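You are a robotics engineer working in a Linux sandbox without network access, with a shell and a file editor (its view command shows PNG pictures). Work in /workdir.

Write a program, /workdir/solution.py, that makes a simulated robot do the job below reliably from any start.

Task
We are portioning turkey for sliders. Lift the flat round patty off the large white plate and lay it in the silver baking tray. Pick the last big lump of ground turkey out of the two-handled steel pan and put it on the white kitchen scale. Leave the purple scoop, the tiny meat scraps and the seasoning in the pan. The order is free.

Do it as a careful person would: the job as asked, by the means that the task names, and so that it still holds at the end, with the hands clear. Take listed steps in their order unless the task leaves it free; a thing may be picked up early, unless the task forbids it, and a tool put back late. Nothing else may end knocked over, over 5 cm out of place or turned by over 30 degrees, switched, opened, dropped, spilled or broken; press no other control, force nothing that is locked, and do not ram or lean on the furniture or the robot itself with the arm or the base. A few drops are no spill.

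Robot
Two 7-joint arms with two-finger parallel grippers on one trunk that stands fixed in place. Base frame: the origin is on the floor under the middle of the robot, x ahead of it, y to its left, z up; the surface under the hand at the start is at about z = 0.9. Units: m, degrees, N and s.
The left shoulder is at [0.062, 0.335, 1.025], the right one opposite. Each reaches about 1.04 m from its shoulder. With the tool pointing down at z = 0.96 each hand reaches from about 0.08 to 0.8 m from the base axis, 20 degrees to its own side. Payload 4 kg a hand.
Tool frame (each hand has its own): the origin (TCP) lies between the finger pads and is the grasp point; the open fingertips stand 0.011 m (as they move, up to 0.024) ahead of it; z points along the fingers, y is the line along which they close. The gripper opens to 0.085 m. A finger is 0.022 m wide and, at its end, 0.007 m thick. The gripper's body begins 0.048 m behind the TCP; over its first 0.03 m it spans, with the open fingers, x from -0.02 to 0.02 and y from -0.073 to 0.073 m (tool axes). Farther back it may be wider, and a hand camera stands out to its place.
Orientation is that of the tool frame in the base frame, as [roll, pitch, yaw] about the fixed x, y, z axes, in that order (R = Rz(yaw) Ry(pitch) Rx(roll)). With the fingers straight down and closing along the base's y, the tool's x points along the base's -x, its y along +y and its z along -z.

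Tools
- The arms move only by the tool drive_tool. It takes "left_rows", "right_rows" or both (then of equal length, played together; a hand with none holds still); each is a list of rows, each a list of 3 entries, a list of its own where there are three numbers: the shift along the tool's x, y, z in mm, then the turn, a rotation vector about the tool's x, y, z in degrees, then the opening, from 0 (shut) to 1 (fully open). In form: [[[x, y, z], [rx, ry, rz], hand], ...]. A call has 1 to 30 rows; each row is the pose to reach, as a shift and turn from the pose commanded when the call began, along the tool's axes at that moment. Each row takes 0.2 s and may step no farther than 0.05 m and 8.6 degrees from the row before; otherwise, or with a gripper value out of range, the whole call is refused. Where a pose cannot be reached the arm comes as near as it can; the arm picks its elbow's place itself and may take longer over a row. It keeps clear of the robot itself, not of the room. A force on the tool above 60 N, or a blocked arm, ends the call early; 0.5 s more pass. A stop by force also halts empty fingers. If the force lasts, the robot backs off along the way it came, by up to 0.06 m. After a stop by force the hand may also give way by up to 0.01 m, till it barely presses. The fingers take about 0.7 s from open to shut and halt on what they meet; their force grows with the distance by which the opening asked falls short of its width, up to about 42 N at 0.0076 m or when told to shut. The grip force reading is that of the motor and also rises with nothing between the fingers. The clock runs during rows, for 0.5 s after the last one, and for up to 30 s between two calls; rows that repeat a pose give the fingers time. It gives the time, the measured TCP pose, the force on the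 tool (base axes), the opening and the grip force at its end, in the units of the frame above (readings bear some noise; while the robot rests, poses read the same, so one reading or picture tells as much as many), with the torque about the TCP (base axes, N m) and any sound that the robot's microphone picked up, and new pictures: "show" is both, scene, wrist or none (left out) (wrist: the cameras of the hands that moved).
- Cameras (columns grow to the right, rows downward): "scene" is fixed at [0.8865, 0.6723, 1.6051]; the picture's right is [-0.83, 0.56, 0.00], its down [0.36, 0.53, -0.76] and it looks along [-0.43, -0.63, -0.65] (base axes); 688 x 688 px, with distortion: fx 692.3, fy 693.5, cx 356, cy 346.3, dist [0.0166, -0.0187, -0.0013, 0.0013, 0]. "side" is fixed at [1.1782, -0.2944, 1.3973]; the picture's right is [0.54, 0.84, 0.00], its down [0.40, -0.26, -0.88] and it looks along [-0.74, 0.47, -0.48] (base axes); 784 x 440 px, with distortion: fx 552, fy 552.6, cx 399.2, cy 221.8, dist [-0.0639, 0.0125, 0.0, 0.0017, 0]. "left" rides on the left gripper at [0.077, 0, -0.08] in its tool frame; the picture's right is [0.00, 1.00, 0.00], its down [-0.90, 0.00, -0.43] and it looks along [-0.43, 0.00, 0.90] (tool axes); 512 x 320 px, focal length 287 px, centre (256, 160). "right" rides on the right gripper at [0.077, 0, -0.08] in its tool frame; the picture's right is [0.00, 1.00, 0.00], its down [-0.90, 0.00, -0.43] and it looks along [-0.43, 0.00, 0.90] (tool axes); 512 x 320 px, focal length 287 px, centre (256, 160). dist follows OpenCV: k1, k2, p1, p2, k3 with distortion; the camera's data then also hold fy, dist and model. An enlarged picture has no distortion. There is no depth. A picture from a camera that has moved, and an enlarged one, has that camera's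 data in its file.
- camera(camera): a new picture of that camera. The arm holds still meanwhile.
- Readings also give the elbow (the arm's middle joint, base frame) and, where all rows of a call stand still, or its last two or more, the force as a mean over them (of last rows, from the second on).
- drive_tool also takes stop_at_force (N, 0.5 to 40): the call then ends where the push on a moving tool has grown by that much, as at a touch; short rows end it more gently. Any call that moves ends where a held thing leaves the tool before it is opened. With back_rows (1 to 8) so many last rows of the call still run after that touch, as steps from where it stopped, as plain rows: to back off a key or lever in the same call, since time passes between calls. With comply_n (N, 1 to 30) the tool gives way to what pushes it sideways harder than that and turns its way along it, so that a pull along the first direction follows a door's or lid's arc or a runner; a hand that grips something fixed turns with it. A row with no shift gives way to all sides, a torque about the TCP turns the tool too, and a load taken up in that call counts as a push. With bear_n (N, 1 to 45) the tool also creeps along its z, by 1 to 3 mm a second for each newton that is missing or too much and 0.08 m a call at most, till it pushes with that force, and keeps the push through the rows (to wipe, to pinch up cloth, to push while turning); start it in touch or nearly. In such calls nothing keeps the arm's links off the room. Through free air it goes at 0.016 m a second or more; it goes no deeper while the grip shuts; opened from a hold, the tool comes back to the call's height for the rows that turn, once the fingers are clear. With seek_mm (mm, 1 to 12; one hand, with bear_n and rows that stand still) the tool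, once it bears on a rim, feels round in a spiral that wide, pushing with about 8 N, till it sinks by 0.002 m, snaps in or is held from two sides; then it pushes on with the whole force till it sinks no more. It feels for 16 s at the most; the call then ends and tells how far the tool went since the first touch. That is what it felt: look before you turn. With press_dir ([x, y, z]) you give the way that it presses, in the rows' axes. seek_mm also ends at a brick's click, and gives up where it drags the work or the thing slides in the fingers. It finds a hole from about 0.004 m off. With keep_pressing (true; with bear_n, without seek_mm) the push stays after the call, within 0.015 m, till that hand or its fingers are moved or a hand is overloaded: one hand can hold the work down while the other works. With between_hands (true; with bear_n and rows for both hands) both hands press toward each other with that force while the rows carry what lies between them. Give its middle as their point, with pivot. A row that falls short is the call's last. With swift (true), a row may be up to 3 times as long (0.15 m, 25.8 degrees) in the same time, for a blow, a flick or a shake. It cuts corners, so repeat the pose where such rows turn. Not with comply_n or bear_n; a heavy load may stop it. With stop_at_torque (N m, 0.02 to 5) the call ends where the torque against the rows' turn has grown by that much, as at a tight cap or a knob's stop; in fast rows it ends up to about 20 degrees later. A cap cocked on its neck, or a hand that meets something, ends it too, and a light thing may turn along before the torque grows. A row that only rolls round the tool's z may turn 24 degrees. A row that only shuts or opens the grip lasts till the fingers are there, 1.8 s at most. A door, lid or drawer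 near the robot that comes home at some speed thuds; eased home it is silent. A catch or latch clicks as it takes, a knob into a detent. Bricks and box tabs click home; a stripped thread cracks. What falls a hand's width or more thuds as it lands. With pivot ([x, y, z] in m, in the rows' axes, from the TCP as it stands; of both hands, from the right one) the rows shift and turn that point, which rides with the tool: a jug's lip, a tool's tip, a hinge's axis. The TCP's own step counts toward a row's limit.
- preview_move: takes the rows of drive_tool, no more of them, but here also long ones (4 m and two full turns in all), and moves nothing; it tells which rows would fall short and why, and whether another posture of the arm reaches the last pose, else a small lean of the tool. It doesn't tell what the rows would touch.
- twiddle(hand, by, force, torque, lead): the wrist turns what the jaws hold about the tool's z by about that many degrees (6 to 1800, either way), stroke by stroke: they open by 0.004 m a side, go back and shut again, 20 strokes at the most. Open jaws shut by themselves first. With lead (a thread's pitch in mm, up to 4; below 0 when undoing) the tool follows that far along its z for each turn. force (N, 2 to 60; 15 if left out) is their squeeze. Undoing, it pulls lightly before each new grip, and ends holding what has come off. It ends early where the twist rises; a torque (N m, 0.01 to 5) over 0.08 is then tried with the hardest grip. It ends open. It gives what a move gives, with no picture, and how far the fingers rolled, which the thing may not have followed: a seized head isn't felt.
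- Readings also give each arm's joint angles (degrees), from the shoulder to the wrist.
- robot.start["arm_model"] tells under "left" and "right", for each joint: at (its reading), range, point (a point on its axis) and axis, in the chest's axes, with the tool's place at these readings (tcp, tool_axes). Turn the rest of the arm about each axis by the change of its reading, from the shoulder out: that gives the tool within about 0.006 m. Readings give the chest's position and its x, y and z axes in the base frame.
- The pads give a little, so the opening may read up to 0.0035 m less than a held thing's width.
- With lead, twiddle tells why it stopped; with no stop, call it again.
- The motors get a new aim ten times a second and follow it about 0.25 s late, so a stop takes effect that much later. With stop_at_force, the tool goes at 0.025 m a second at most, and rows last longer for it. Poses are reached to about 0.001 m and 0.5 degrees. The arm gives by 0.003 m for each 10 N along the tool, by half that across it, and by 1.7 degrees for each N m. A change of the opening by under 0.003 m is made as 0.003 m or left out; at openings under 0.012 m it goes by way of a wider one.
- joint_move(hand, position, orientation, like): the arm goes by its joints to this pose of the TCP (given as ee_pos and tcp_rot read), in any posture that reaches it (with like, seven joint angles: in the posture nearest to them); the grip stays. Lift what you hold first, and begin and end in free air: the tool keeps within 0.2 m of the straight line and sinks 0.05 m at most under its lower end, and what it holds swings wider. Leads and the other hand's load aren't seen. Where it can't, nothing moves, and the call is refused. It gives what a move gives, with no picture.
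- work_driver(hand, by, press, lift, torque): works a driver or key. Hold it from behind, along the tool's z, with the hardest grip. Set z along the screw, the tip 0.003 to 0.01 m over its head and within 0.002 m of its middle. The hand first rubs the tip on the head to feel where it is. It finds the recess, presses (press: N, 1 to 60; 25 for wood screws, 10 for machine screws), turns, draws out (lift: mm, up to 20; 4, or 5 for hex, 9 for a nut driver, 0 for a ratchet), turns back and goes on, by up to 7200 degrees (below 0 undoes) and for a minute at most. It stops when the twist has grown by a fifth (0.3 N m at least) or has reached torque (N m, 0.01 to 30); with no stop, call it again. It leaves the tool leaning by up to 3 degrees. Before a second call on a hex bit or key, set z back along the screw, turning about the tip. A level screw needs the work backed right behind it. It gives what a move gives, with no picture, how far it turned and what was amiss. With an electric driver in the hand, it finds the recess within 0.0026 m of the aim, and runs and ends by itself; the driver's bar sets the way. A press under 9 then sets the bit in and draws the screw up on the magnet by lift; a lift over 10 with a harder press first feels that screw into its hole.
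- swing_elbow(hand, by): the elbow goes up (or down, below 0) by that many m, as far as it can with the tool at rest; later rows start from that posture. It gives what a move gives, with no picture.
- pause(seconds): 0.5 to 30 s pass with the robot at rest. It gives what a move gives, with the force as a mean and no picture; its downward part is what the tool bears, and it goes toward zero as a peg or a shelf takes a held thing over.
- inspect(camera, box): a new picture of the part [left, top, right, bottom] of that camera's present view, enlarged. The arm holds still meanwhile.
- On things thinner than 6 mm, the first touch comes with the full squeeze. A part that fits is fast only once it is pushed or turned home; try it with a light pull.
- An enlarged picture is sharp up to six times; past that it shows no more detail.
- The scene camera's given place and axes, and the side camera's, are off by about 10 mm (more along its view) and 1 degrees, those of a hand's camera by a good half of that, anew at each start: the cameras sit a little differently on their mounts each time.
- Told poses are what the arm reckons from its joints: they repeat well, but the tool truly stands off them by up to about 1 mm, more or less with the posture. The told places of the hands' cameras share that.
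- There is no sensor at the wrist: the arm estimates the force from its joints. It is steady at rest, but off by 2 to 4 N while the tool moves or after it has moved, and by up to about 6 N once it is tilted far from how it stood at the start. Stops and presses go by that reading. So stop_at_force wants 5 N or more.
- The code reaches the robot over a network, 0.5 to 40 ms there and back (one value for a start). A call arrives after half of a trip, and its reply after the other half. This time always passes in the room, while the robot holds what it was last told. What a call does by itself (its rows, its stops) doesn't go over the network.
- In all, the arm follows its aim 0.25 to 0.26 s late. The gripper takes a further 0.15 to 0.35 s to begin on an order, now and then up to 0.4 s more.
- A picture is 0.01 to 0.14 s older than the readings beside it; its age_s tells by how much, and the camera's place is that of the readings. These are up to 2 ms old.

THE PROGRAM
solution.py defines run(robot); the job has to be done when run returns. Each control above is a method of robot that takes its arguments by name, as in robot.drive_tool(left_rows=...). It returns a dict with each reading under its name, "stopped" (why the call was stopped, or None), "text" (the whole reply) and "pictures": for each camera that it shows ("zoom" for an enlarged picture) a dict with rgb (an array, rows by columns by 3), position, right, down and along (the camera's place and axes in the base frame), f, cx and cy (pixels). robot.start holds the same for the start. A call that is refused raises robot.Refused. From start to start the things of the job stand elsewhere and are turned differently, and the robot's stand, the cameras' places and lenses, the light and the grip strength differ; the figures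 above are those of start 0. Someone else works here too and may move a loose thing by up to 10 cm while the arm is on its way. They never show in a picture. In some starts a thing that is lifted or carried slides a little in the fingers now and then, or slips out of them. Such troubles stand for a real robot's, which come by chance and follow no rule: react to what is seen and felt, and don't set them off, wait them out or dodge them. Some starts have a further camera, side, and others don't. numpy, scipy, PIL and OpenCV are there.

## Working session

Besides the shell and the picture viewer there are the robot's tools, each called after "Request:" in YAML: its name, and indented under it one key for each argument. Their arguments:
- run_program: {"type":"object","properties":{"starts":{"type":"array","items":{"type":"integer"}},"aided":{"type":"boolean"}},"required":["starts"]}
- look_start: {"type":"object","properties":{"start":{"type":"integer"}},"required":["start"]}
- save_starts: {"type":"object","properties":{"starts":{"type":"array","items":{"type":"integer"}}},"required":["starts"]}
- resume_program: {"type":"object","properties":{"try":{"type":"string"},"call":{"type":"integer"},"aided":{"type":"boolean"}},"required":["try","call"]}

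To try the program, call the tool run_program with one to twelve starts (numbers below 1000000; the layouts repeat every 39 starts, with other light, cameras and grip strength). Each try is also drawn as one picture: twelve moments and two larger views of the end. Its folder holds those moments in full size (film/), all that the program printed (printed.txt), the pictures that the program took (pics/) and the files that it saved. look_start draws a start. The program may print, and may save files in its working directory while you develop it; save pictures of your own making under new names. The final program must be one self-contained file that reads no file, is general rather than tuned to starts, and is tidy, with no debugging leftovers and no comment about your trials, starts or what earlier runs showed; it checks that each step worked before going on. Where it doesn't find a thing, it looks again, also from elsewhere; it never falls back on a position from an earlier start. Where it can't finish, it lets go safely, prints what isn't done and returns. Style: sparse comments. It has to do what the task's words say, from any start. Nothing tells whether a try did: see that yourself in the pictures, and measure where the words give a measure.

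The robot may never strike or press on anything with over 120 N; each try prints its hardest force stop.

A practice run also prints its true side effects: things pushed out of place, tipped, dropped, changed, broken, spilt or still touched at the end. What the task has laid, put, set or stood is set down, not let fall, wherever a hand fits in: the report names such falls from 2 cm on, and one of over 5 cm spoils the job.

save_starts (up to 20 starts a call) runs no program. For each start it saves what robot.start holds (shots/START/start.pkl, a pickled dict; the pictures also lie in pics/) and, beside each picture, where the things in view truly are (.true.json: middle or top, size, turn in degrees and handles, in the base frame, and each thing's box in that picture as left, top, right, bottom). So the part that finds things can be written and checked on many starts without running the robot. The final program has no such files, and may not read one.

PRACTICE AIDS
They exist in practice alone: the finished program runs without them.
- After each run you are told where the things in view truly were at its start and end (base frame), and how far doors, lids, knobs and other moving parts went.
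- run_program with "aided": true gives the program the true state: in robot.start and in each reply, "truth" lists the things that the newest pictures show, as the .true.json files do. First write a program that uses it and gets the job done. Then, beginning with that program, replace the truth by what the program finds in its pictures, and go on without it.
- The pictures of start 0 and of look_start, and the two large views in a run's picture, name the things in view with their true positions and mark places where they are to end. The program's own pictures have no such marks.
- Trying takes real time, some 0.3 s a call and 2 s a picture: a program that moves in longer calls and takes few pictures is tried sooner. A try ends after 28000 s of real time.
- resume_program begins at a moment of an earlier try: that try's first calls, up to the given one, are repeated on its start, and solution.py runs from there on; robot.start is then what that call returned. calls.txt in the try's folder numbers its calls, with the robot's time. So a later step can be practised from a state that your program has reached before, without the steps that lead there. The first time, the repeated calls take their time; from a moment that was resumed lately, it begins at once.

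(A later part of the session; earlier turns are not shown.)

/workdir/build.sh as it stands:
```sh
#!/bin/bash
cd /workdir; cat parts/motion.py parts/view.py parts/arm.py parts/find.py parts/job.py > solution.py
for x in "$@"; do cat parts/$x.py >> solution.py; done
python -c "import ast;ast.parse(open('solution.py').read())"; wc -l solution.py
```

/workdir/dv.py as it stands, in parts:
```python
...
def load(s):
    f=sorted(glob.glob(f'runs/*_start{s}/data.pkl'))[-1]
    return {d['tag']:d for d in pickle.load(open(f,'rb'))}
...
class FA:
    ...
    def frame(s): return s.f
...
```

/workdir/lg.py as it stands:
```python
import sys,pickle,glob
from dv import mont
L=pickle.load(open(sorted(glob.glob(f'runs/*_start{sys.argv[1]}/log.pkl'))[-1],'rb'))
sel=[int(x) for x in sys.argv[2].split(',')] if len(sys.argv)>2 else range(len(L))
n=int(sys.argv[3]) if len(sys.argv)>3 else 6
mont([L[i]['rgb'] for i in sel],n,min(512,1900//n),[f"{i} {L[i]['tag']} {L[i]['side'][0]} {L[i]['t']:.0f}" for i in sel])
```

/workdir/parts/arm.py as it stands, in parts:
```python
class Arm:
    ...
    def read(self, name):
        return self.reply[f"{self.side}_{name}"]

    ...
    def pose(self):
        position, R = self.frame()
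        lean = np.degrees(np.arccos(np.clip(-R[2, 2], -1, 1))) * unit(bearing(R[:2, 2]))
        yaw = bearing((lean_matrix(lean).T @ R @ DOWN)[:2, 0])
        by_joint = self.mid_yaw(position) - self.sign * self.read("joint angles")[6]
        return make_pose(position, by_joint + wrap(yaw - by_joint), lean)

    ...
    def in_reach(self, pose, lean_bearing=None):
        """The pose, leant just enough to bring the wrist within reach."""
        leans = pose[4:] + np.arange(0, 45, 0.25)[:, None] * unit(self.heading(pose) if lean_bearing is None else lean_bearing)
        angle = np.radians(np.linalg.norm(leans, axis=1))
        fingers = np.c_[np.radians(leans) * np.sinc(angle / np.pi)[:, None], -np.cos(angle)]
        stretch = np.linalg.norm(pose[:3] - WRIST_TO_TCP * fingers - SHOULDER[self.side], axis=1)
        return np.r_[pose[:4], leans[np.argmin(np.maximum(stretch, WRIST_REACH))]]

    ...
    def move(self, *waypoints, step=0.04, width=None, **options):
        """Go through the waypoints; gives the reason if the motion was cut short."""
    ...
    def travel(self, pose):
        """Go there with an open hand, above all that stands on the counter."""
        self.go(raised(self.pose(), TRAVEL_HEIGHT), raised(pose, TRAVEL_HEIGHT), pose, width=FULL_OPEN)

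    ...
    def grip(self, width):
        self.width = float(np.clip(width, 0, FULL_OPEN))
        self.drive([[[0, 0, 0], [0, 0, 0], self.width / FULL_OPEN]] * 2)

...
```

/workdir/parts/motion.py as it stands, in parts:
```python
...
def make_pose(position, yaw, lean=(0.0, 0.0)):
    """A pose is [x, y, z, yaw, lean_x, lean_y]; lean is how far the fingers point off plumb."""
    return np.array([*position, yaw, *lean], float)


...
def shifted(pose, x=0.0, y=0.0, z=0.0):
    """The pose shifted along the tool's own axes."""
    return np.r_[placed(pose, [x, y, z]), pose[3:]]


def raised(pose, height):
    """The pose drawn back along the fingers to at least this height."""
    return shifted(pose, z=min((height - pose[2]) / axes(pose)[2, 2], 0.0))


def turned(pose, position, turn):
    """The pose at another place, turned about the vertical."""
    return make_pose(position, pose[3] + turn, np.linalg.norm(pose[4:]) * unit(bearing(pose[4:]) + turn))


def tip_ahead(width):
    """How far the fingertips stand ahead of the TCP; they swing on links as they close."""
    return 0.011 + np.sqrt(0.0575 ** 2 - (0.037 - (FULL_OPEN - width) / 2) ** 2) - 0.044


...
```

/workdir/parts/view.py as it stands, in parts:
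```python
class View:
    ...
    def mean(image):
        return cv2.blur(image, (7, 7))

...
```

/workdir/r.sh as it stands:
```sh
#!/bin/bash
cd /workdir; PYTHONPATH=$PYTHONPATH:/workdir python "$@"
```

View /tmp/m.png

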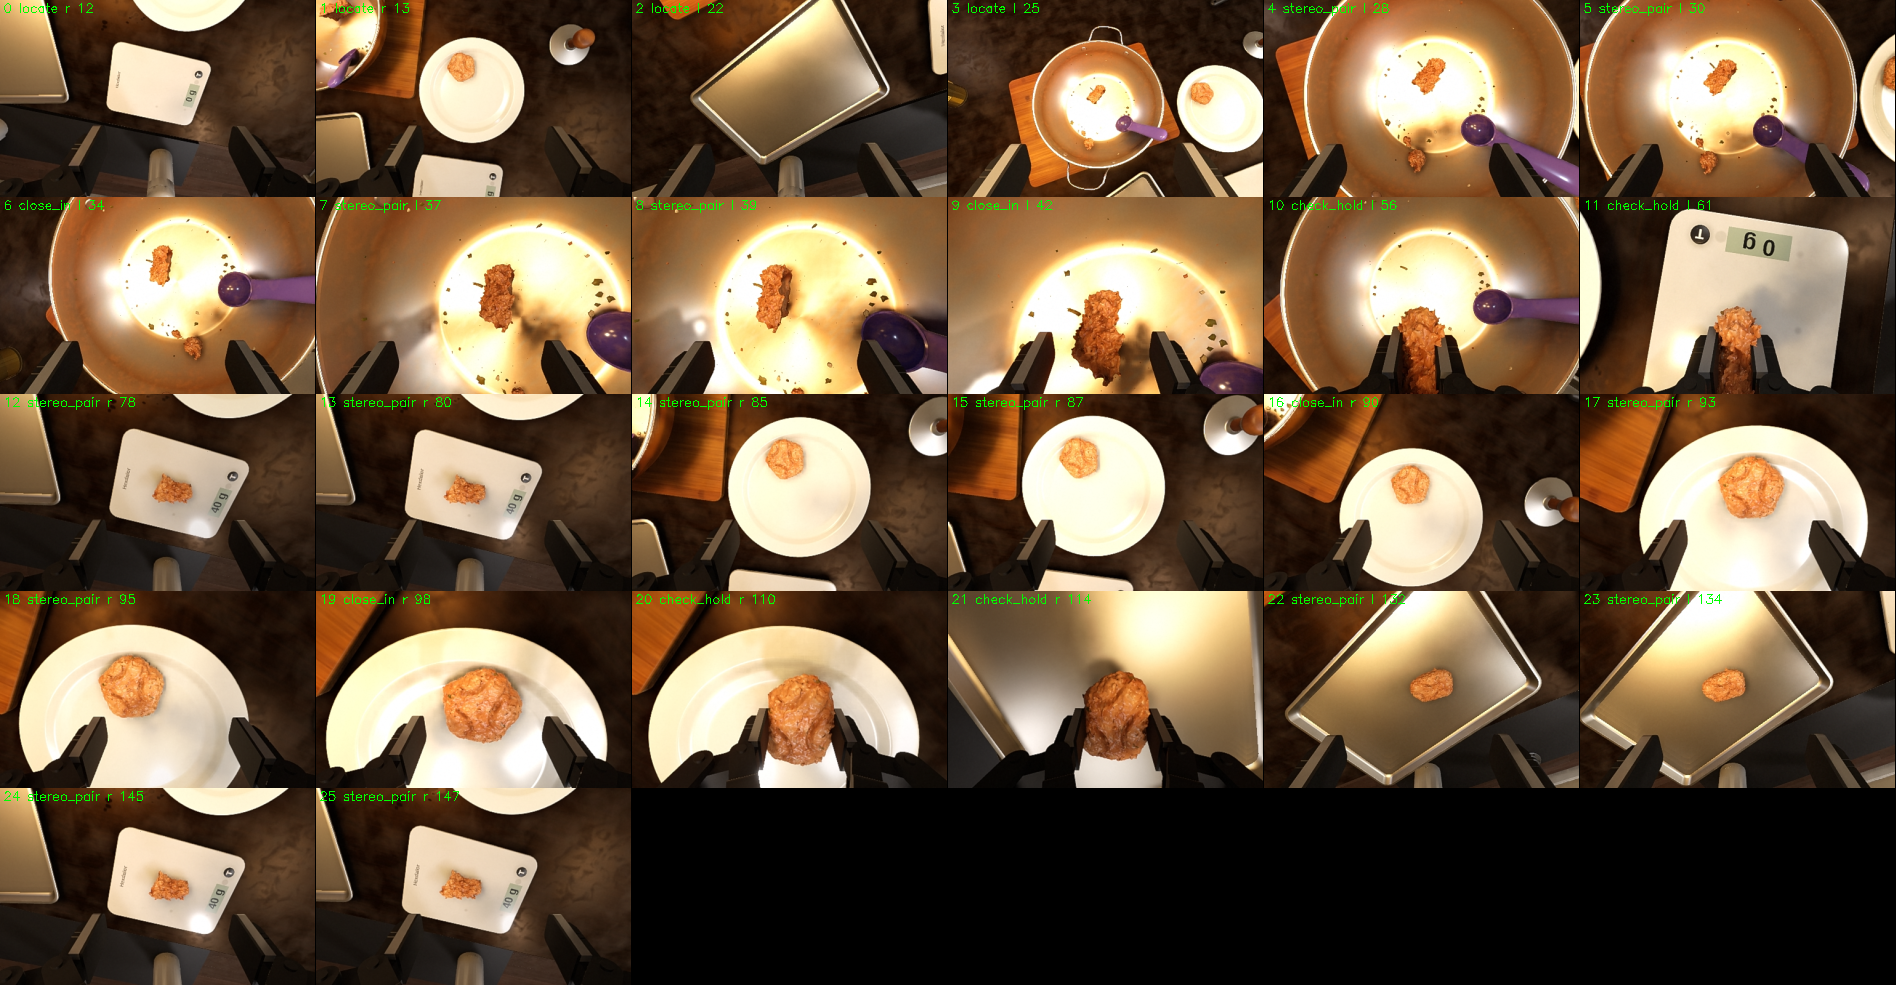

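```bash
cd /workdir && sed -n 62,84p runs/011_start95/calls.txt | cut -c1-150; ./r.sh lg.py 95 9,10,11,12,19,20,21,22 4
```

```text
62 83.6 s pause
63 83.7 s camera
64 84.6 s drive_tool
65 85.6 s pause
66 85.6 s camera
67 88.5 s drive_tool
68 88.5 s camera
69 90.2 s drive_tool
70 90.9 s drive_tool
71 91.9 s pause
72 92.0 s camera
73 92.9 s drive_tool
74 93.9 s pause
75 93.9 s camera
76 96.5 s drive_tool
77 96.5 s camera
78 99.1 s drive_tool
79 99.8 s drive_tool
80 101.2 s drive_tool
81 102.7 s drive_tool
82 104.0 s drive_tool
83 105.3 s drive_tool
84 106.5 s drive_tool
```

View /tmp/m.png

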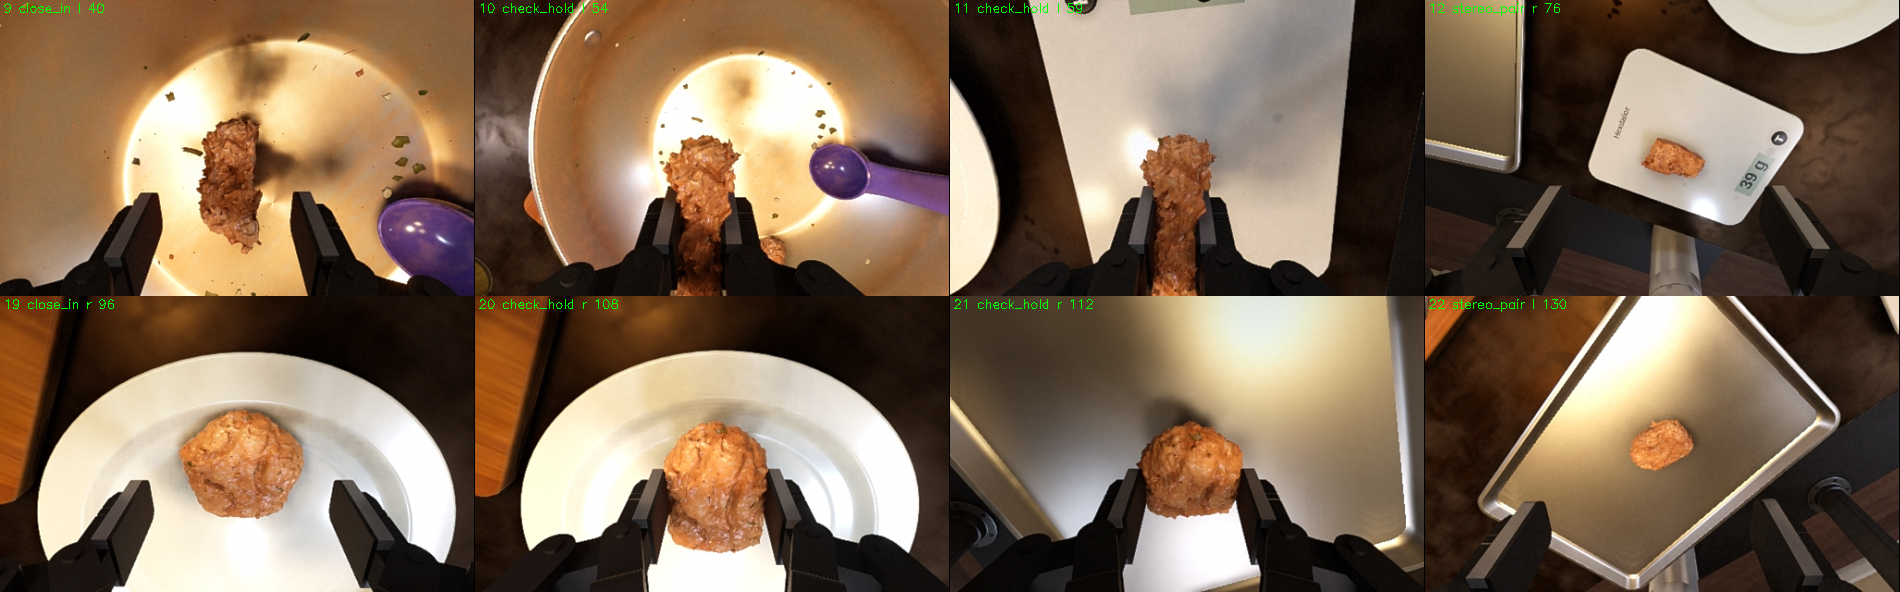

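```bash
cd /workdir && cat > mkexp.py <<'E'
import pickle,sys
VAR=eval(open('/tmp/var.txt').read())
keys={tuple(pickle.load(open(f'shots/{s}/start.pkl','rb'))['left_ee_pos']):v for s,v in VAR.items()}
open('parts/exp.py','w').write('''
VAR=%r
def truth(r,n):
    t=r['truth']; t=t['things'] if isinstance(t,dict) else t
    for x in t:
        if x['name']==n: return x
def run(robot):
    off,dyaw,ws,wl,wc,dz=VAR[tuple(robot.start['left_ee_pos'])]; print(off,dyaw,ws,wl,wc,dz)
    r=Arm(robot,'right'); P=np.array(truth(robot.start,'turkey patty')['centre'])
    g=r.in_reach(make_pose([*P[:2],0.922],-150+dyaw),30+dyaw); g=shifted(g,x=off)
    r.travel(shifted(g,z=-0.03)); r.move(shifted(g,z=0.012),step=0.005,stop_at_force=6); z0=r.pose()[2]
    r.move(shifted(r.pose(),z=0.011-tip_ahead(ws[-1])+0.0005+dz))
    for w in ws: r.grip(w)
    t0=r.reply['time_s']; out=[f'touch {z0:.4f} z {r.pose()[2]:.4f} F{r.read("grip_force")}']
    def log():
        q=robot.camera(camera='right'); t=truth(q,'turkey patty'); c=np.array(t['corners']); R=r.frame()[1]
        n=np.linalg.svd(c-c.mean(0))[2][2]; n=R.T@n; n*=np.sign(n[2]); d=R.T@(np.array(t['centre'])-r.frame()[0])
        out.append(f"{r.reply['time_s']-t0:.1f}s dz{d[2]*1000:.0f} dx{d[0]*1000:.0f} tilt{np.degrees(np.arctan2(n[0],n[2])):.0f} F{r.read('grip_force')}")
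    h=r.pose(); r.move(raised(h,0.965),width=wl or r.width); log()
    h=r.pose(); r.move(turned(h,h[:3]+[-0.22,0.0,0],20),turned(h,h[:3]+[-0.1,-0.02,0],0),turned(h,h[:3]+[-0.02,-0.02,0],0),step=0.048,width=wc or r.width); log()
    for k in range(3): r.reply=robot.pause(seconds=1.0); log()
    print(' | '.join(out))
'''%keys)
E
cat > /tmp/var.txt <<'E'
{0:(0,0,[.066,.046],0,0,0),1:(.003,0,[.066,.046],0,0,0),2:(-.003,0,[.066,.046],0,0,0),3:(-.006,0,[.066,.046],0,0,0),
4:(0,0,[.066,.043],0,0,0),5:(.003,0,[.066,.043],0,0,0),6:(-.003,0,[.066,.043],0,0,0),7:(0,0,[.066,.040],0,0,0),
8:(0,0,[.062,.0588,.0556,.0524,.0492,.046],0,0,0),9:(0,0,[.066,.0462],0,.043,0),10:(0,12,[.066,.046],0,0,0),11:(0,-12,[.066,.046],0,0,0)}
E
./r.sh mkexp.py; ./build.sh exp
```

```text
758 solution.py
```

Request:
run_program:
  starts: [0,1,2,3,4,5,6,7,8,9,10,11]
  aided: true

```text
start 0: the program ran to its end; ended at 21 s after 15 calls; force stops 0; side effects: none; picture: runs/012_start0/film.png
truly, at the start (base frame, m): turkey patty middle [0.745, -0.102, 0.915]; baking tray middle [0.441, 0.227, 0.909], turned -89.0 degrees; ground turkey lump middle [0.833, 0.197, 0.936]; kitchen scale pan top [0.43, -0.112, 0.918], turned 0.0 degrees; kitchen scale tare button middle [0.485, -0.216, 0.919], slid to -0.0 (shut 0.0, open 0.002); kitchen scale middle [0.43, -0.13, 0.909], turned 0.0 degrees; white patty plate middle [0.69, -0.134, 0.912], turned -90.0 degrees; purple portion scoop middle [0.704, 0.127, 0.984], turned 45.0 degrees
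truly, at the end (base frame, m): turkey patty middle [0.711, -0.131, 0.916]; baking tray middle [0.441, 0.227, 0.909], turned -89.0 degrees; ground turkey lump middle [0.833, 0.197, 0.936]; kitchen scale pan top [0.43, -0.112, 0.918], turned 0.0 degrees; white patty plate middle [0.69, -0.134, 0.912], turned -90.0 degrees; purple portion scoop middle [0.704, 0.127, 0.984], turned 45.0 degrees; kitchen scale tare button middle [0.485, -0.216, 0.919], slid to -0.0 (shut 0.0, open 0.002); parsley leaf middle [0.772, 0.124, 0.92], turned -90.0 degrees; patty press middle [0.835, -0.355, 0.937], turned -90.0 degrees; kitchen scale middle [0.43, -0.13, 0.909], turned 0.0 degrees; steel mixing pan middle [0.801, 0.2, 0.969], turned -90.0 degrees; parsley leaf middle [0.732, 0.231, 0.92], turned -90.0 degrees; bamboo chopping board middle [0.806, 0.221, 0.908], turned -90.0 degrees; parsley leaf middle [0.859, 0.206, 0.92], turned -90.0 degrees; ground turkey scrap middle [0.715, 0.256, 0.935]; ground turkey scrap middle [0.744, 0.263, 0.923]
truly, parts that move: kitchen scale tare button slides from 0 (shut) to 2 (open) mm: -0 at the start, -0 to -0 on the way, -0 at the end
0 0 [0.066, 0.046] 0 0 0
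touch 0.9186 z 0.9295 F2.1 | 0.7s dz14 dx-1 tilt-6 F1.3 | 3.5s dz18 dx-2 tilt-12 F0.8 | 5.1s dz20 dx-2 tilt-12 F0.6 | 6.6s dz22 dx-2 tilt-10 F0.5 | 8.2s dz46 dx-19 tilt-12 F0.0

start 1: the program ran to its end; ended at 20 s after 15 calls; force stops 0; side effects: patty is still touched; picture: runs/012_start1/film.png
truly, at the start (base frame, m): turkey patty middle [0.695, -0.152, 0.915]; baking tray middle [0.356, 0.298, 0.909], turned 85.0 degrees; ground turkey lump middle [0.783, 0.147, 0.936]; kitchen scale pan top [0.38, -0.162, 0.918], turned 0.0 degrees; kitchen scale middle [0.38, -0.18, 0.909], turned 0.0 degrees; kitchen scale tare button middle [0.435, -0.266, 0.919], slid to -0.0 (shut 0.0, open 0.002); purple portion scoop middle [0.654, 0.077, 0.984], turned 45.0 degrees; white patty plate middle [0.64, -0.184, 0.912], turned -90.0 degrees; ground turkey scrap middle [0.665, 0.206, 0.935]; ground turkey scrap middle [0.694, 0.213, 0.923]
truly, at the end (base frame, m): turkey patty middle [0.675, -0.172, 0.939]; baking tray middle [0.356, 0.298, 0.909], turned 85.0 degrees; ground turkey lump middle [0.783, 0.147, 0.936]; kitchen scale pan top [0.38, -0.162, 0.918], turned 0.0 degrees; white patty plate middle [0.64, -0.184, 0.912], turned -90.0 degrees; purple portion scoop middle [0.654, 0.077, 0.984], turned 45.0 degrees; patty press middle [0.785, -0.405, 0.937], turned -90.0 degrees; kitchen scale tare button middle [0.435, -0.266, 0.919], slid to -0.0 (shut 0.0, open 0.002); kitchen scale middle [0.38, -0.18, 0.909], turned 0.0 degrees; steel mixing pan middle [0.751, 0.15, 0.969], turned -90.0 degrees; bamboo chopping board middle [0.756, 0.171, 0.908], turned -90.0 degrees; ground turkey scrap middle [0.665, 0.206, 0.935]; ground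 turkey scrap middle [0.694, 0.213, 0.923]; parsley leaf middle [0.732, 0.237, 0.92], turned -90.0 degrees
truly, parts that move: kitchen scale tare button slides from 0 (shut) to 2 (open) mm: -0 at the start, -0 to -0 on the way, -0 at the end
0.003 0 [0.066, 0.046] 0 0 0
touch 0.9189 z 0.9297 F1.9 | 0.8s dz15 dx-2 tilt1 F1.4 | 3.5s dz19 dx-2 tilt-4 F1.1 | 5.0s dz21 dx-2 tilt-2 F0.7 | 6.6s dz22 dx-2 tilt-3 F0.0 | 8.1s dz25 dx-2 tilt4 F0.6

start 2: the program ran to its end; ended at 20 s after 15 calls; force stops 0; side effects: none; picture: runs/012_start2/film.png
truly, at the start (base frame, m): turkey patty middle [0.695, -0.102, 0.915]; baking tray middle [0.4, 0.311, 0.909], turned -94.0 degrees; ground turkey lump middle [0.783, 0.197, 0.936]; kitchen scale pan top [0.38, -0.112, 0.918], turned 0.0 degrees; kitchen scale middle [0.38, -0.13, 0.909], turned 0.0 degrees; kitchen scale tare button middle [0.435, -0.216, 0.919], slid to -0.0 (shut 0.0, open 0.002); white patty plate middle [0.64, -0.134, 0.912], turned -90.0 degrees; purple portion scoop middle [0.654, 0.127, 0.984], turned 45.0 degrees
truly, at the end (base frame, m): turkey patty middle [0.675, -0.123, 0.943]; baking tray middle [0.4, 0.311, 0.909], turned -94.0 degrees; ground turkey lump middle [0.783, 0.197, 0.936]; kitchen scale pan top [0.38, -0.112, 0.918], turned 0.0 degrees; white patty plate middle [0.64, -0.134, 0.912], turned -90.0 degrees; purple portion scoop middle [0.654, 0.127, 0.984], turned 45.0 degrees; kitchen scale tare button middle [0.435, -0.216, 0.919], slid to -0.0 (shut 0.0, open 0.002); patty press middle [0.785, -0.355, 0.937], turned -90.0 degrees; kitchen scale middle [0.38, -0.13, 0.909], turned 0.0 degrees; steel mixing pan middle [0.751, 0.2, 0.969],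 turned -90.0 degrees; bamboo chopping board middle [0.756, 0.221, 0.908], turned -90.0 degrees; ground turkey scrap middle [0.665, 0.256, 0.935]; ground turkey scrap middle [0.694, 0.263, 0.923]; dial middle [0.86, -0.52, 0.948], turned to 0.0 degrees (shut 0.0, open 355.0); kitchen timer middle [0.86, -0.52, 0.917], turned -90.0 degrees; turner middle [0.995, -0.44, 0.91], turned -82.0 degrees
truly, parts that move: kitchen scale tare button slides from 0 (shut) to 2 (open) mm: -0 at the start, -0 to -0 on the way, -0 at the end; dial turns from 0 (shut) to 355 (open) degrees: 0 at the start, 0 to 0 on the way, 0 at the end
-0.003 0 [0.066, 0.046] 0 0 0
touch 0.9179 z 0.9287 F2.3 | 0.8s dz14 dx2 tilt1 F1.4 | 3.4s dz17 dx2 tilt-4 F0.4 | 5.0s dz19 dx2 tilt-6 F0.6 | 6.5s dz21 dx2 tilt-8 F1.0 | 8.0s dz22 dx2 tilt-10 F0.0

start 3: the program ran to its end; ended at 20 s after 15 calls; force stops 0; side effects: patty is still touched; picture: runs/012_start3/film.png
truly, at the start (base frame, m): turkey patty middle [0.695, -0.102, 0.915]; baking tray middle [0.4, 0.348, 0.909], turned 95.0 degrees; ground turkey lump middle [0.783, 0.197, 0.936]; kitchen scale pan top [0.38, -0.112, 0.918], turned 0.0 degrees; kitchen scale middle [0.38, -0.13, 0.909], turned 0.0 degrees; kitchen scale tare button middle [0.435, -0.216, 0.919], slid to -0.0 (shut 0.0, open 0.002); purple portion scoop middle [0.654, 0.127, 0.984], turned 45.0 degrees; white patty plate middle [0.64, -0.134, 0.912], turned -90.0 degrees; ground turkey scrap middle [0.665, 0.256, 0.935]
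truly, at the end (base frame, m): turkey patty middle [0.675, -0.121, 0.943]; baking tray middle [0.4, 0.348, 0.909], turned 95.0 degrees; ground turkey lump middle [0.783, 0.197, 0.936]; kitchen scale pan top [0.38, -0.112, 0.918], turned 0.0 degrees; white patty plate middle [0.64, -0.134, 0.912], turned -90.0 degrees; purple portion scoop middle [0.654, 0.127, 0.984], turned 45.0 degrees; kitchen scale tare button middle [0.435, -0.216, 0.919], slid to -0.0 (shut 0.0, open 0.002); patty press middle [0.785, -0.355, 0.937], turned -90.0 degrees; kitchen scale middle [0.38, -0.13, 0.909], turned 0.0 degrees; steel mixing pan middle [0.751, 0.2, 0.969], turned -90.0 degrees; bamboo chopping board middle [0.756, 0.221, 0.908], turned -90.0 degrees; ground turkey scrap middle [0.665, 0.256, 0.935]; ground turkey scrap middle [0.694, 0.263, 0.923]; parsley leaf middle [0.732, 0.287, 0.92], turned -90.0 degrees
truly, parts that move: kitchen scale tare button slides from 0 (shut) to 2 (open) mm: -0 at the start, -0 to -0 on the way, -0 at the end
-0.006 0 [0.066, 0.046] 0 0 0
touch 0.9178 z 0.9286 F2.4 | 0.8s dz13 dx7 tilt-0 F1.5 | 3.6s dz17 dx8 tilt-4 F0.7 | 5.2s dz19 dx8 tilt-5 F0.3 | 6.7s dz19 dx8 tilt-9 F0.4 | 8.2s dz21 dx7 tilt-11 F0.6

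start 4: the program ran to its end; ended at 22 s after 15 calls; force stops 0; side effects: patty is still touched; picture: runs/012_start4/film.png
truly, at the start (base frame, m): turkey patty middle [0.695, -0.152, 0.915]; baking tray middle [0.348, 0.174, 0.909], turned 93.0 degrees; ground turkey lump middle [0.783, 0.147, 0.936]; kitchen scale pan top [0.38, -0.162, 0.918], turned 0.0 degrees; kitchen scale middle [0.38, -0.18, 0.909], turned 0.0 degrees; kitchen scale tare button middle [0.435, -0.266, 0.919], slid to -0.0 (shut 0.0, open 0.002); purple portion scoop middle [0.654, 0.077, 0.984], turned 45.0 degrees; white patty plate middle [0.64, -0.184, 0.912], turned -90.0 degrees; ground turkey scrap middle [0.665, 0.206, 0.935]; ground turkey scrap middle [0.694, 0.213, 0.923]; steel mixing pan middle [0.751, 0.15, 0.969], turned -90.0 degrees; parsley leaf middle [0.722, 0.074, 0.92], turned -90.0 degrees; parsley leaf middle [0.732, 0.237, 0.92], turned -90.0 degrees; bamboo chopping board middle [0.756, 0.171, 0.908], turned -90.0 degrees; parsley leaf middle [0.809, 0.156, 0.92], turned -90.0 degrees
truly, at the end (base frame, m): turkey patty middle [0.675, -0.173, 0.947]; baking tray middle [0.348, 0.174, 0.909], turned 93.0 degrees; ground turkey lump middle [0.783, 0.147, 0.936]; kitchen scale pan top [0.38, -0.162, 0.918], turned 0.0 degrees; white patty plate middle [0.64, -0.184, 0.912], turned -90.0 degrees; purple portion scoop middle [0.654, 0.077, 0.984], turned 45.0 degrees; parsley leaf middle [0.722, 0.074, 0.92], turned -90.0 degrees; patty press middle [0.785, -0.405, 0.937], turned -90.0 degrees; kitchen scale tare button middle [0.435, -0.266, 0.919], slid to -0.0 (shut 0.0, open 0.002); kitchen scale middle [0.38, -0.18, 0.909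], turned 0.0 degrees; ground turkey scrap middle [0.665, 0.206, 0.935]; steel mixing pan middle [0.751, 0.15, 0.969], turned -90.0 degrees; ground turkey scrap middle [0.694, 0.213, 0.923]; parsley leaf middle [0.809, 0.156, 0.92], turned -90.0 degrees; bamboo chopping board middle [0.756, 0.171, 0.908], turned -90.0 degrees; parsley leaf middle [0.732, 0.237, 0.92], turned -90.0 degrees
truly, parts that move: kitchen scale tare button slides from 0 (shut) to 2 (open) mm: -0 at the start, -0 to -0 on the way, -0 at the end
0 0 [0.066, 0.043] 0 0 0
touch 0.9176 z 0.9287 F2.2 | 1.0s dz13 dx-1 tilt5 F1.3 | 3.7s dz16 dx0 tilt3 F1.0 | 5.3s dz16 dx-1 tilt2 F0.8 | 6.8s dz17 dx-1 tilt1 F0.5 | 8.3s dz17 dx-1 tilt1 F1.0

start 5: the program ran to its end; ended at 21 s after 15 calls; force stops 0; side effects: none; picture: runs/012_start5/film.png
truly, at the start (base frame, m): turkey patty middle [0.745, -0.102, 0.915]; baking tray middle [0.396, 0.237, 0.909], turned -87.0 degrees; ground turkey lump middle [0.833, 0.198, 0.936]; kitchen scale pan top [0.43, -0.112, 0.918], turned 0.0 degrees; kitchen scale middle [0.43, -0.13, 0.909], turned 0.0 degrees; kitchen scale tare button middle [0.485, -0.216, 0.919], slid to -0.0 (shut 0.0, open 0.002); purple portion scoop middle [0.704, 0.127, 0.984], turned 45.0 degrees; ground turkey scrap middle [0.715, 0.256, 0.935]; ground turkey scrap middle [0.744, 0.263, 0.923]; steel mixing pan middle [0.801, 0.2, 0.969], turned -90.0 degrees; parsley leaf middle [0.772, 0.124, 0.92], turned -90.0 degrees; white patty plate middle [0.69, -0.133, 0.912], turned -90.0 degrees; parsley leaf middle [0.782, 0.288, 0.92], turned -90.0 degrees
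truly, at the end (base frame, m): turkey patty middle [0.722, -0.124, 0.942]; baking tray middle [0.396, 0.237, 0.909], turned -87.0 degrees; ground turkey lump middle [0.833, 0.198, 0.936]; kitchen scale pan top [0.43, -0.112, 0.918], turned 0.0 degrees; white patty plate middle [0.69, -0.133, 0.912], turned -90.0 degrees; purple portion scoop middle [0.704, 0.127, 0.984], turned 45.0 degrees; parsley leaf middle [0.772, 0.124, 0.92], turned -90.0 degrees; kitchen scale tare button middle [0.485, -0.216, 0.919], slid to -0.0 (shut 0.0, open 0.002); patty press middle [0.835, -0.355, 0.937], turned -90.0 degrees; kitchen scale middle [0.43, -0.13, 0.909], turned 0.0 degrees; steel mixing pan middle [0.801, 0.2, 0.969], turned -90.0 degrees; parsley leaf middle [0.859, 0.206, 0.92], turned -90.0 degrees; bamboo chopping board middle [0.805, 0.221, 0.908], turned -90.0 degrees; ground turkey scrap middle [0.715, 0.256, 0.935]; ground turkey scrap middle [0.744, 0.263, 0.923]; parsley leaf middle [0.782, 0.288, 0.92], turned -90.0 degrees
truly, parts that move: kitchen scale tare button slides from 0 (shut) to 2 (open) mm: -0 at the start, -0 to -0 on the way, -0 at the end
0.003 0 [0.066, 0.043] 0 0 0
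touch 0.9198 z 0.9306 F2.5 | 1.4s dz16 dx-3 tilt-3 F1.1 | 4.4s dz18 dx-4 tilt-4 F0.6 | 5.9s dz20 dx-5 tilt-4 F0.7 | 7.5s dz21 dx-4 tilt-5 F0.6 | 9.0s dz22 dx-4 tilt-7 F0.6

start 6: the program ran to its end; ended at 20 s after 15 calls; force stops 0; side effects: patty is still touched; picture: runs/012_start6/film.png
truly, at the start (base frame, m): turkey patty middle [0.695, -0.152, 0.915]; baking tray middle [0.388, 0.24, 0.909], turned -95.0 degrees; ground turkey lump middle [0.783, 0.147, 0.936]; kitchen scale pan top [0.38, -0.162, 0.918], turned 0.0 degrees; kitchen scale middle [0.38, -0.18, 0.909], turned 0.0 degrees; purple portion scoop middle [0.654, 0.077, 0.984], turned 45.0 degrees; kitchen scale tare button middle [0.435, -0.266, 0.919], slid to -0.0 (shut 0.0, open 0.002); ground turkey scrap middle [0.665, 0.206, 0.935]; ground turkey scrap middle [0.694, 0.213, 0.923]; steel mixing pan middle [0.751, 0.15, 0.969], turned -90.0 degrees; parsley leaf middle [0.732, 0.237, 0.92], turned -90.0 degrees; white patty plate middle [0.64, -0.184, 0.912], turned -90.0 degrees; bamboo chopping board middle [0.756, 0.171, 0.908], turned -90.0 degrees
truly, at the end (base frame, m): turkey patty middle [0.675, -0.172, 0.946]; baking tray middle [0.388, 0.24, 0.909], turned -95.0 degrees; ground turkey lump middle [0.783, 0.147, 0.936]; kitchen scale pan top [0.38, -0.162, 0.918], turned 0.0 degrees; white patty plate middle [0.64, -0.184, 0.912], turned -90.0 degrees; purple portion scoop middle [0.654, 0.077, 0.984], turned 45.0 degrees; kitchen scale tare button middle [0.435, -0.266, 0.919], slid to -0.0 (shut 0.0, open 0.002); patty press middle [0.785, -0.405, 0.937], turned -90.0 degrees; kitchen scale middle [0.38, -0.18, 0.909], turned 0.0 degrees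; steel mixing pan middle [0.751, 0.15, 0.969], turned -90.0 degrees; ground turkey scrap middle [0.665, 0.206, 0.935]; parsley leaf middle [0.809, 0.156, 0.92], turned -90.0 degrees; bamboo chopping board middle [0.756, 0.171, 0.908], turned -90.0 degrees; ground turkey scrap middle [0.694, 0.213, 0.923]; parsley leaf middle [0.732, 0.237, 0.92], turned -90.0 degrees; dial middle [0.86, -0.57, 0.948], turned to 0.0 degrees (shut 0.0, open 355.0)
truly, parts that move: kitchen scale tare button slides from 0 (shut) to 2 (open) mm: -0 at the start, -0 to -0 on the way, -0 at the end; dial turns from 0 (shut) to 355 (open) degrees: 0 at the start, 0 to 0 on the way, 0 at the end
-0.003 0 [0.066, 0.043] 0 0 0
touch 0.9193 z 0.9302 F2.4 | 0.9s dz15 dx3 tilt5 F1.5 | 3.5s dz16 dx4 tilt2 F0.5 | 5.0s dz17 dx3 tilt1 F0.6 | 6.5s dz18 dx3 tilt-1 F0.9 | 8.1s dz19 dx3 tilt-2 F1.2

start 7: the program ran to its end; ended at 21 s after 15 calls; force stops 0; side effects: patty is still touched; picture: runs/012_start7/film.png
truly, at the start (base frame, m): turkey patty middle [0.745, -0.202, 0.915]; baking tray middle [0.425, 0.189, 0.909], turned -76.0 degrees; ground turkey lump middle [0.833, 0.097, 0.936]; kitchen scale pan top [0.43, -0.212, 0.918], turned 0.0 degrees; kitchen scale middle [0.43, -0.23, 0.909], turned 0.0 degrees; kitchen scale tare button middle [0.485, -0.316, 0.919], slid to -0.0 (shut 0.0, open 0.002); purple portion scoop middle [0.704, 0.027, 0.984], turned 45.0 degrees; white patty plate middle [0.69, -0.234, 0.912], turned -90.0 degrees; ground turkey scrap middle [0.715, 0.156, 0.935]
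truly, at the end (base frame, m): turkey patty middle [0.724, -0.223, 0.948]; baking tray middle [0.425, 0.189, 0.909], turned -76.0 degrees; ground turkey lump middle [0.833, 0.097, 0.936]; kitchen scale pan top [0.43, -0.212, 0.918], turned 0.0 degrees; white patty plate middle [0.69, -0.234, 0.912], turned -90.0 degrees; purple portion scoop middle [0.704, 0.027, 0.984], turned 45.0 degrees; kitchen scale tare button middle [0.485, -0.316, 0.919], slid to -0.0 (shut 0.0, open 0.002); patty press middle [0.835, -0.455, 0.937], turned -90.0 degrees; kitchen scale middle [0.43, -0.23, 0.909], turned 0.0 degrees; steel mixing pan middle [0.801, 0.1, 0.969], turned -90.0 degrees; bamboo chopping board middle [0.806, 0.121, 0.908], turned -90.0 degrees; ground turkey scrap middle [0.715, 0.156, 0.935]; ground turkey scrap middle [0.744, 0.163, 0.923]
truly, parts that move: kitchen scale tare button slides from 0 (shut) to 2 (open) mm: -0 at the start, -0 to -0 on the way, -0 at the end
0 0 [0.066, 0.04] 0 0 0
touch 0.9193 z 0.9307 F2.8 | 0.7s dz14 dx-0 tilt3 F1.4 | 3.8s dz15 dx0 tilt2 F1.1 | 5.4s dz16 dx0 tilt2 F0.8 | 7.0s dz17 dx-0 tilt1 F0.6 | 8.6s dz17 dx-0 tilt-0 F1.5

start 8: the program ran to its end; ended at 26 s after 19 calls; force stops 0; side effects: patty is still touched; picture: runs/012_start8/film.png
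truly, at the start (base frame, m): turkey patty middle [0.695, -0.102, 0.915]; baking tray middle [0.38, 0.247, 0.909], turned -103.0 degrees; ground turkey lump middle [0.783, 0.197, 0.936]; kitchen scale pan top [0.38, -0.112, 0.918], turned 0.0 degrees; kitchen scale middle [0.38, -0.13, 0.909], turned 0.0 degrees; kitchen scale tare button middle [0.435, -0.216, 0.919], slid to -0.0 (shut 0.0, open 0.002); white patty plate middle [0.64, -0.134, 0.912], turned -90.0 degrees; purple portion scoop middle [0.654, 0.127, 0.984], turned 45.0 degrees
truly, at the end (base frame, m): turkey patty middle [0.675, -0.121, 0.945]; baking tray middle [0.38, 0.247, 0.909], turned -103.0 degrees; ground turkey lump middle [0.783, 0.197, 0.936]; kitchen scale pan top [0.38, -0.112, 0.918], turned 0.0 degrees; white patty plate middle [0.64, -0.134, 0.912], turned -90.0 degrees; purple portion scoop middle [0.654, 0.127, 0.984], turned 45.0 degrees; patty press middle [0.785, -0.355, 0.937], turned -90.0 degrees; kitchen scale tare button middle [0.435, -0.216, 0.919], slid to -0.0 (shut 0.0, open 0.002); kitchen scale middle [0.38, -0.13, 0.909], turned 0.0 degrees; steel mixing pan middle [0.751, 0.2, 0.969], turned -90.0 degrees; bamboo chopping board middle [0.756, 0.221, 0.908], turned -90.0 degrees; ground turkey scrap middle [0.665, 0.256, 0.935]; ground turkey scrap middle [0.694, 0.263, 0.923]; parsley leaf middle [0.732, 0.287, 0.92], turned -90.0 degrees
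truly, parts that move: kitchen scale tare button slides from 0 (shut) to 2 (open) mm: -0 at the start, -0 to -0 on the way, -0 at the end
0 0 [0.062, 0.0588, 0.0556, 0.0524, 0.0492, 0.046] 0 0 0
touch 0.9176 z 0.9284 F2.1 | 0.9s dz14 dx-0 tilt2 F1.0 | 3.6s dz17 dx0 tilt-0 F0.7 | 5.1s dz17 dx-0 tilt-1 F0.6 | 6.7s dz18 dx-0 tilt-2 F0.8 | 8.2s dz19 dx-0 tilt-2 F0.8

start 9: the program ran to its end; ended at 19 s after 15 calls; force stops 0; side effects: patty is still touched; picture: runs/012_start9/film.png
truly, at the start (base frame, m): turkey patty middle [0.645, -0.152, 0.915]; baking tray middle [0.327, 0.197, 0.909], turned 86.0 degrees; ground turkey lump middle [0.733, 0.148, 0.936]; kitchen scale pan top [0.33, -0.162, 0.918], turned 0.0 degrees; kitchen scale middle [0.33, -0.18, 0.909], turned 0.0 degrees; kitchen scale tare button middle [0.385, -0.266, 0.919], slid to -0.0 (shut 0.0, open 0.002); purple portion scoop middle [0.604, 0.077, 0.984], turned 45.0 degrees; white patty plate middle [0.59, -0.183, 0.912], turned -90.0 degrees; ground turkey scrap middle [0.615, 0.206, 0.935]; parsley leaf middle [0.632, 0.181, 0.92], turned -90.0 degrees; ground turkey scrap middle [0.644, 0.213, 0.923]; onion bit middle [0.654, 0.1, 0.921], turned -90.0 degrees; parsley leaf middle [0.652, 0.079, 0.92], turned -90.0 degrees; parsley leaf middle [0.661, 0.082, 0.92], turned -90.0 degrees; steel mixing pan middle [0.701, 0.15, 0.969], turned -90.0 degrees; parsley leaf middle [0.672, 0.074, 0.92], turned -90.0 degrees
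truly, at the end (base frame, m): turkey patty middle [0.625, -0.171, 0.946]; baking tray middle [0.327, 0.197, 0.909], turned 86.0 degrees; ground turkey lump middle [0.733, 0.148, 0.936]; kitchen scale pan top [0.33, -0.162, 0.918], turned 0.0 degrees; white patty plate middle [0.59, -0.183, 0.912], turned -90.0 degrees; purple portion scoop middle [0.604, 0.077, 0.984], turned 45.0 degrees; parsley leaf middle [0.672, 0.074, 0.92], turned -90.0 degrees; parsley leaf middle [0.652, 0.079, 0.92], turned -90.0 degrees; kitchen scale tare button middle [0.385, -0.266, 0.919], slid to -0.0 (shut 0.0, open 0.002); parsley leaf middle [0.661, 0.082, 0.92], turned -90.0 degrees; onion bit middle [0.654, 0.1, 0.921], turned -90.0 degrees; kitchen scale middle [0.33, -0.18, 0.909], turned 0.0 degrees; steel mixing pan middle [0.701, 0.15, 0.969], turned -90.0 degrees; parsley leaf middle [0.788, 0.138, 0.92], turned -90.0 degrees; parsley leaf middle [0.632, 0.181, 0.92], turned -90.0 degrees; parsley leaf middle [0.759, 0.156, 0.92], turned -90.0 degrees
truly, parts that move: kitchen scale tare button slides from 0 (shut) to 2 (open) mm: -0 at the start, -0 to -0 on the way, -0 at the end
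0 0 [0.066, 0.0462] 0 0.043 0
touch 0.9179 z 0.9289 F1.5 | 0.7s dz14 dx1 tilt1 F1.1 | 3.2s dz17 dx1 tilt0 F1.6 | 4.8s dz17 dx1 tilt-0 F1.0 | 6.3s dz18 dx1 tilt-2 F0.9 | 7.8s dz18 dx1 tilt-3 F0.2

start 10: the program ran to its end; ended at 20 s after 15 calls; force stops 0; side effects: none; picture: runs/012_start10/film.png
truly, at the start (base frame, m): turkey patty middle [0.745, -0.152, 0.915]; baking tray middle [0.425, 0.174, 0.909], turned -96.0 degrees; ground turkey lump middle [0.833, 0.147, 0.936]; kitchen scale pan top [0.43, -0.162, 0.918], turned 0.0 degrees; kitchen scale middle [0.43, -0.18, 0.909], turned 0.0 degrees; kitchen scale tare button middle [0.485, -0.266, 0.919], slid to -0.0 (shut 0.0, open 0.002); purple portion scoop middle [0.704, 0.077, 0.984], turned 45.0 degrees; white patty plate middle [0.69, -0.184, 0.912], turned -90.0 degrees; ground turkey scrap middle [0.715, 0.206, 0.935]
truly, at the end (base frame, m): turkey patty middle [0.723, -0.175, 0.944]; baking tray middle [0.425, 0.174, 0.909], turned -96.0 degrees; ground turkey lump middle [0.833, 0.147, 0.936]; kitchen scale pan top [0.43, -0.162, 0.918], turned 0.0 degrees; white patty plate middle [0.69, -0.184, 0.912], turned -90.0 degrees; purple portion scoop middle [0.704, 0.077, 0.984], turned 45.0 degrees; kitchen scale tare button middle [0.485, -0.266, 0.919], slid to -0.0 (shut 0.0, open 0.002); patty press middle [0.835, -0.405, 0.937], turned -90.0 degrees; kitchen scale middle [0.43, -0.18, 0.909], turned 0.0 degrees; steel mixing pan middle [0.801, 0.15, 0.969], turned -90.0 degrees; parsley leaf middle [0.859, 0.156, 0.92], turned -90.0 degrees; bamboo chopping board middle [0.806, 0.171, 0.908], turned -90.0 degrees; ground turkey scrap middle [0.715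, 0.206, 0.935]; ground turkey scrap middle [0.744, 0.213, 0.923]; parsley leaf middle [0.782, 0.237, 0.92], turned -90.0 degrees
truly, parts that move: kitchen scale tare button slides from 0 (shut) to 2 (open) mm: -0 at the start, -0 to -0 on the way, -0 at the end
0 12 [0.066, 0.046] 0 0 0
touch 0.9208 z 0.9301 F1.8 | 0.8s dz15 dx-1 tilt-5 F0.8 | 3.7s dz17 dx-1 tilt-5 F1.4 | 5.2s dz18 dx-1 tilt-4 F0.5 | 6.8s dz19 dx-1 tilt-4 F0.1 | 8.3s dz21 dx-1 tilt-2 F0.3

start 11: the program ran to its end; ended at 21 s after 15 calls; force stops 0; side effects: none; picture: runs/012_start11/film.png
truly, at the start (base frame, m): turkey patty middle [0.695, -0.102, 0.915]; baking tray middle [0.376, 0.305, 0.909], turned 83.0 degrees; ground turkey lump middle [0.783, 0.197, 0.936]; kitchen scale pan top [0.38, -0.112, 0.918], turned 0.0 degrees; kitchen scale middle [0.38, -0.13, 0.909], turned 0.0 degrees; kitchen scale tare button middle [0.435, -0.216, 0.919], slid to -0.0 (shut 0.0, open 0.002); purple portion scoop middle [0.654, 0.127, 0.984], turned 45.0 degrees; ground turkey scrap middle [0.665, 0.256, 0.935]; ground turkey scrap middle [0.694, 0.263, 0.923]; white patty plate middle [0.64, -0.134, 0.912], turned -90.0 degrees; steel mixing pan middle [0.751, 0.2, 0.969], turned -90.0 degrees; parsley leaf middle [0.722, 0.124, 0.92], turned -90.0 degrees; parsley leaf middle [0.732, 0.287, 0.92], turned -90.0 degrees; bamboo chopping board middle [0.756, 0.221, 0.908], turned -90.0 degrees
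truly, at the end (base frame, m): turkey patty middle [0.687, -0.111, 0.915]; baking tray middle [0.376, 0.305, 0.909], turned 83.0 degrees; ground turkey lump middle [0.783, 0.197, 0.936]; kitchen scale pan top [0.38, -0.112, 0.918], turned 0.0 degrees; white patty plate middle [0.64, -0.134, 0.912], turned -90.0 degrees; purple portion scoop middle [0.654, 0.127, 0.984], turned 45.0 degrees; parsley leaf middle [0.722, 0.124, 0.92], turned -90.0 degrees; patty press middle [0.785, -0.355, 0.937], turned -90.0 degrees; kitchen scale tare button middle [0.435, -0.216, 0.919], slid to -0.0 (shut 0.0, open 0.002); kitchen scale middle [0.38, -0.13, 0.909], turned 0.0 degrees; ground turkey scrap middle [0.665, 0.256, 0.935]; steel mixing pan middle [0.751, 0.2, 0.969], turned -90.0 degrees; ground turkey scrap middle [0.694, 0.263, 0.923]; parsley leaf middle [0.809, 0.206, 0.92], turned -90.0 degrees; bamboo chopping board middle [0.756, 0.221, 0.908], turned -90.0 degrees; parsley leaf middle [0.732, 0.287, 0.92], turned -90.0 degrees
truly, parts that move: kitchen scale tare button slides from 0 (shut) to 2 (open) mm: -0 at the start, -0 to -0 on the way, -0 at the end
0 -12 [0.066, 0.046] 0 0 0
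touch 0.9232 z 0.9337 F1.8 | 1.1s dz50 dx-12 tilt-3 F0.1 | 3.7s dz50 dx14 tilt-6 F0.1 | 5.2s dz50 dx14 tilt-6 F0.1 | 6.8s dz50 dx14 tilt-6 F0.2 | 8.3s dz50 dx14 tilt-6 F0.1
```

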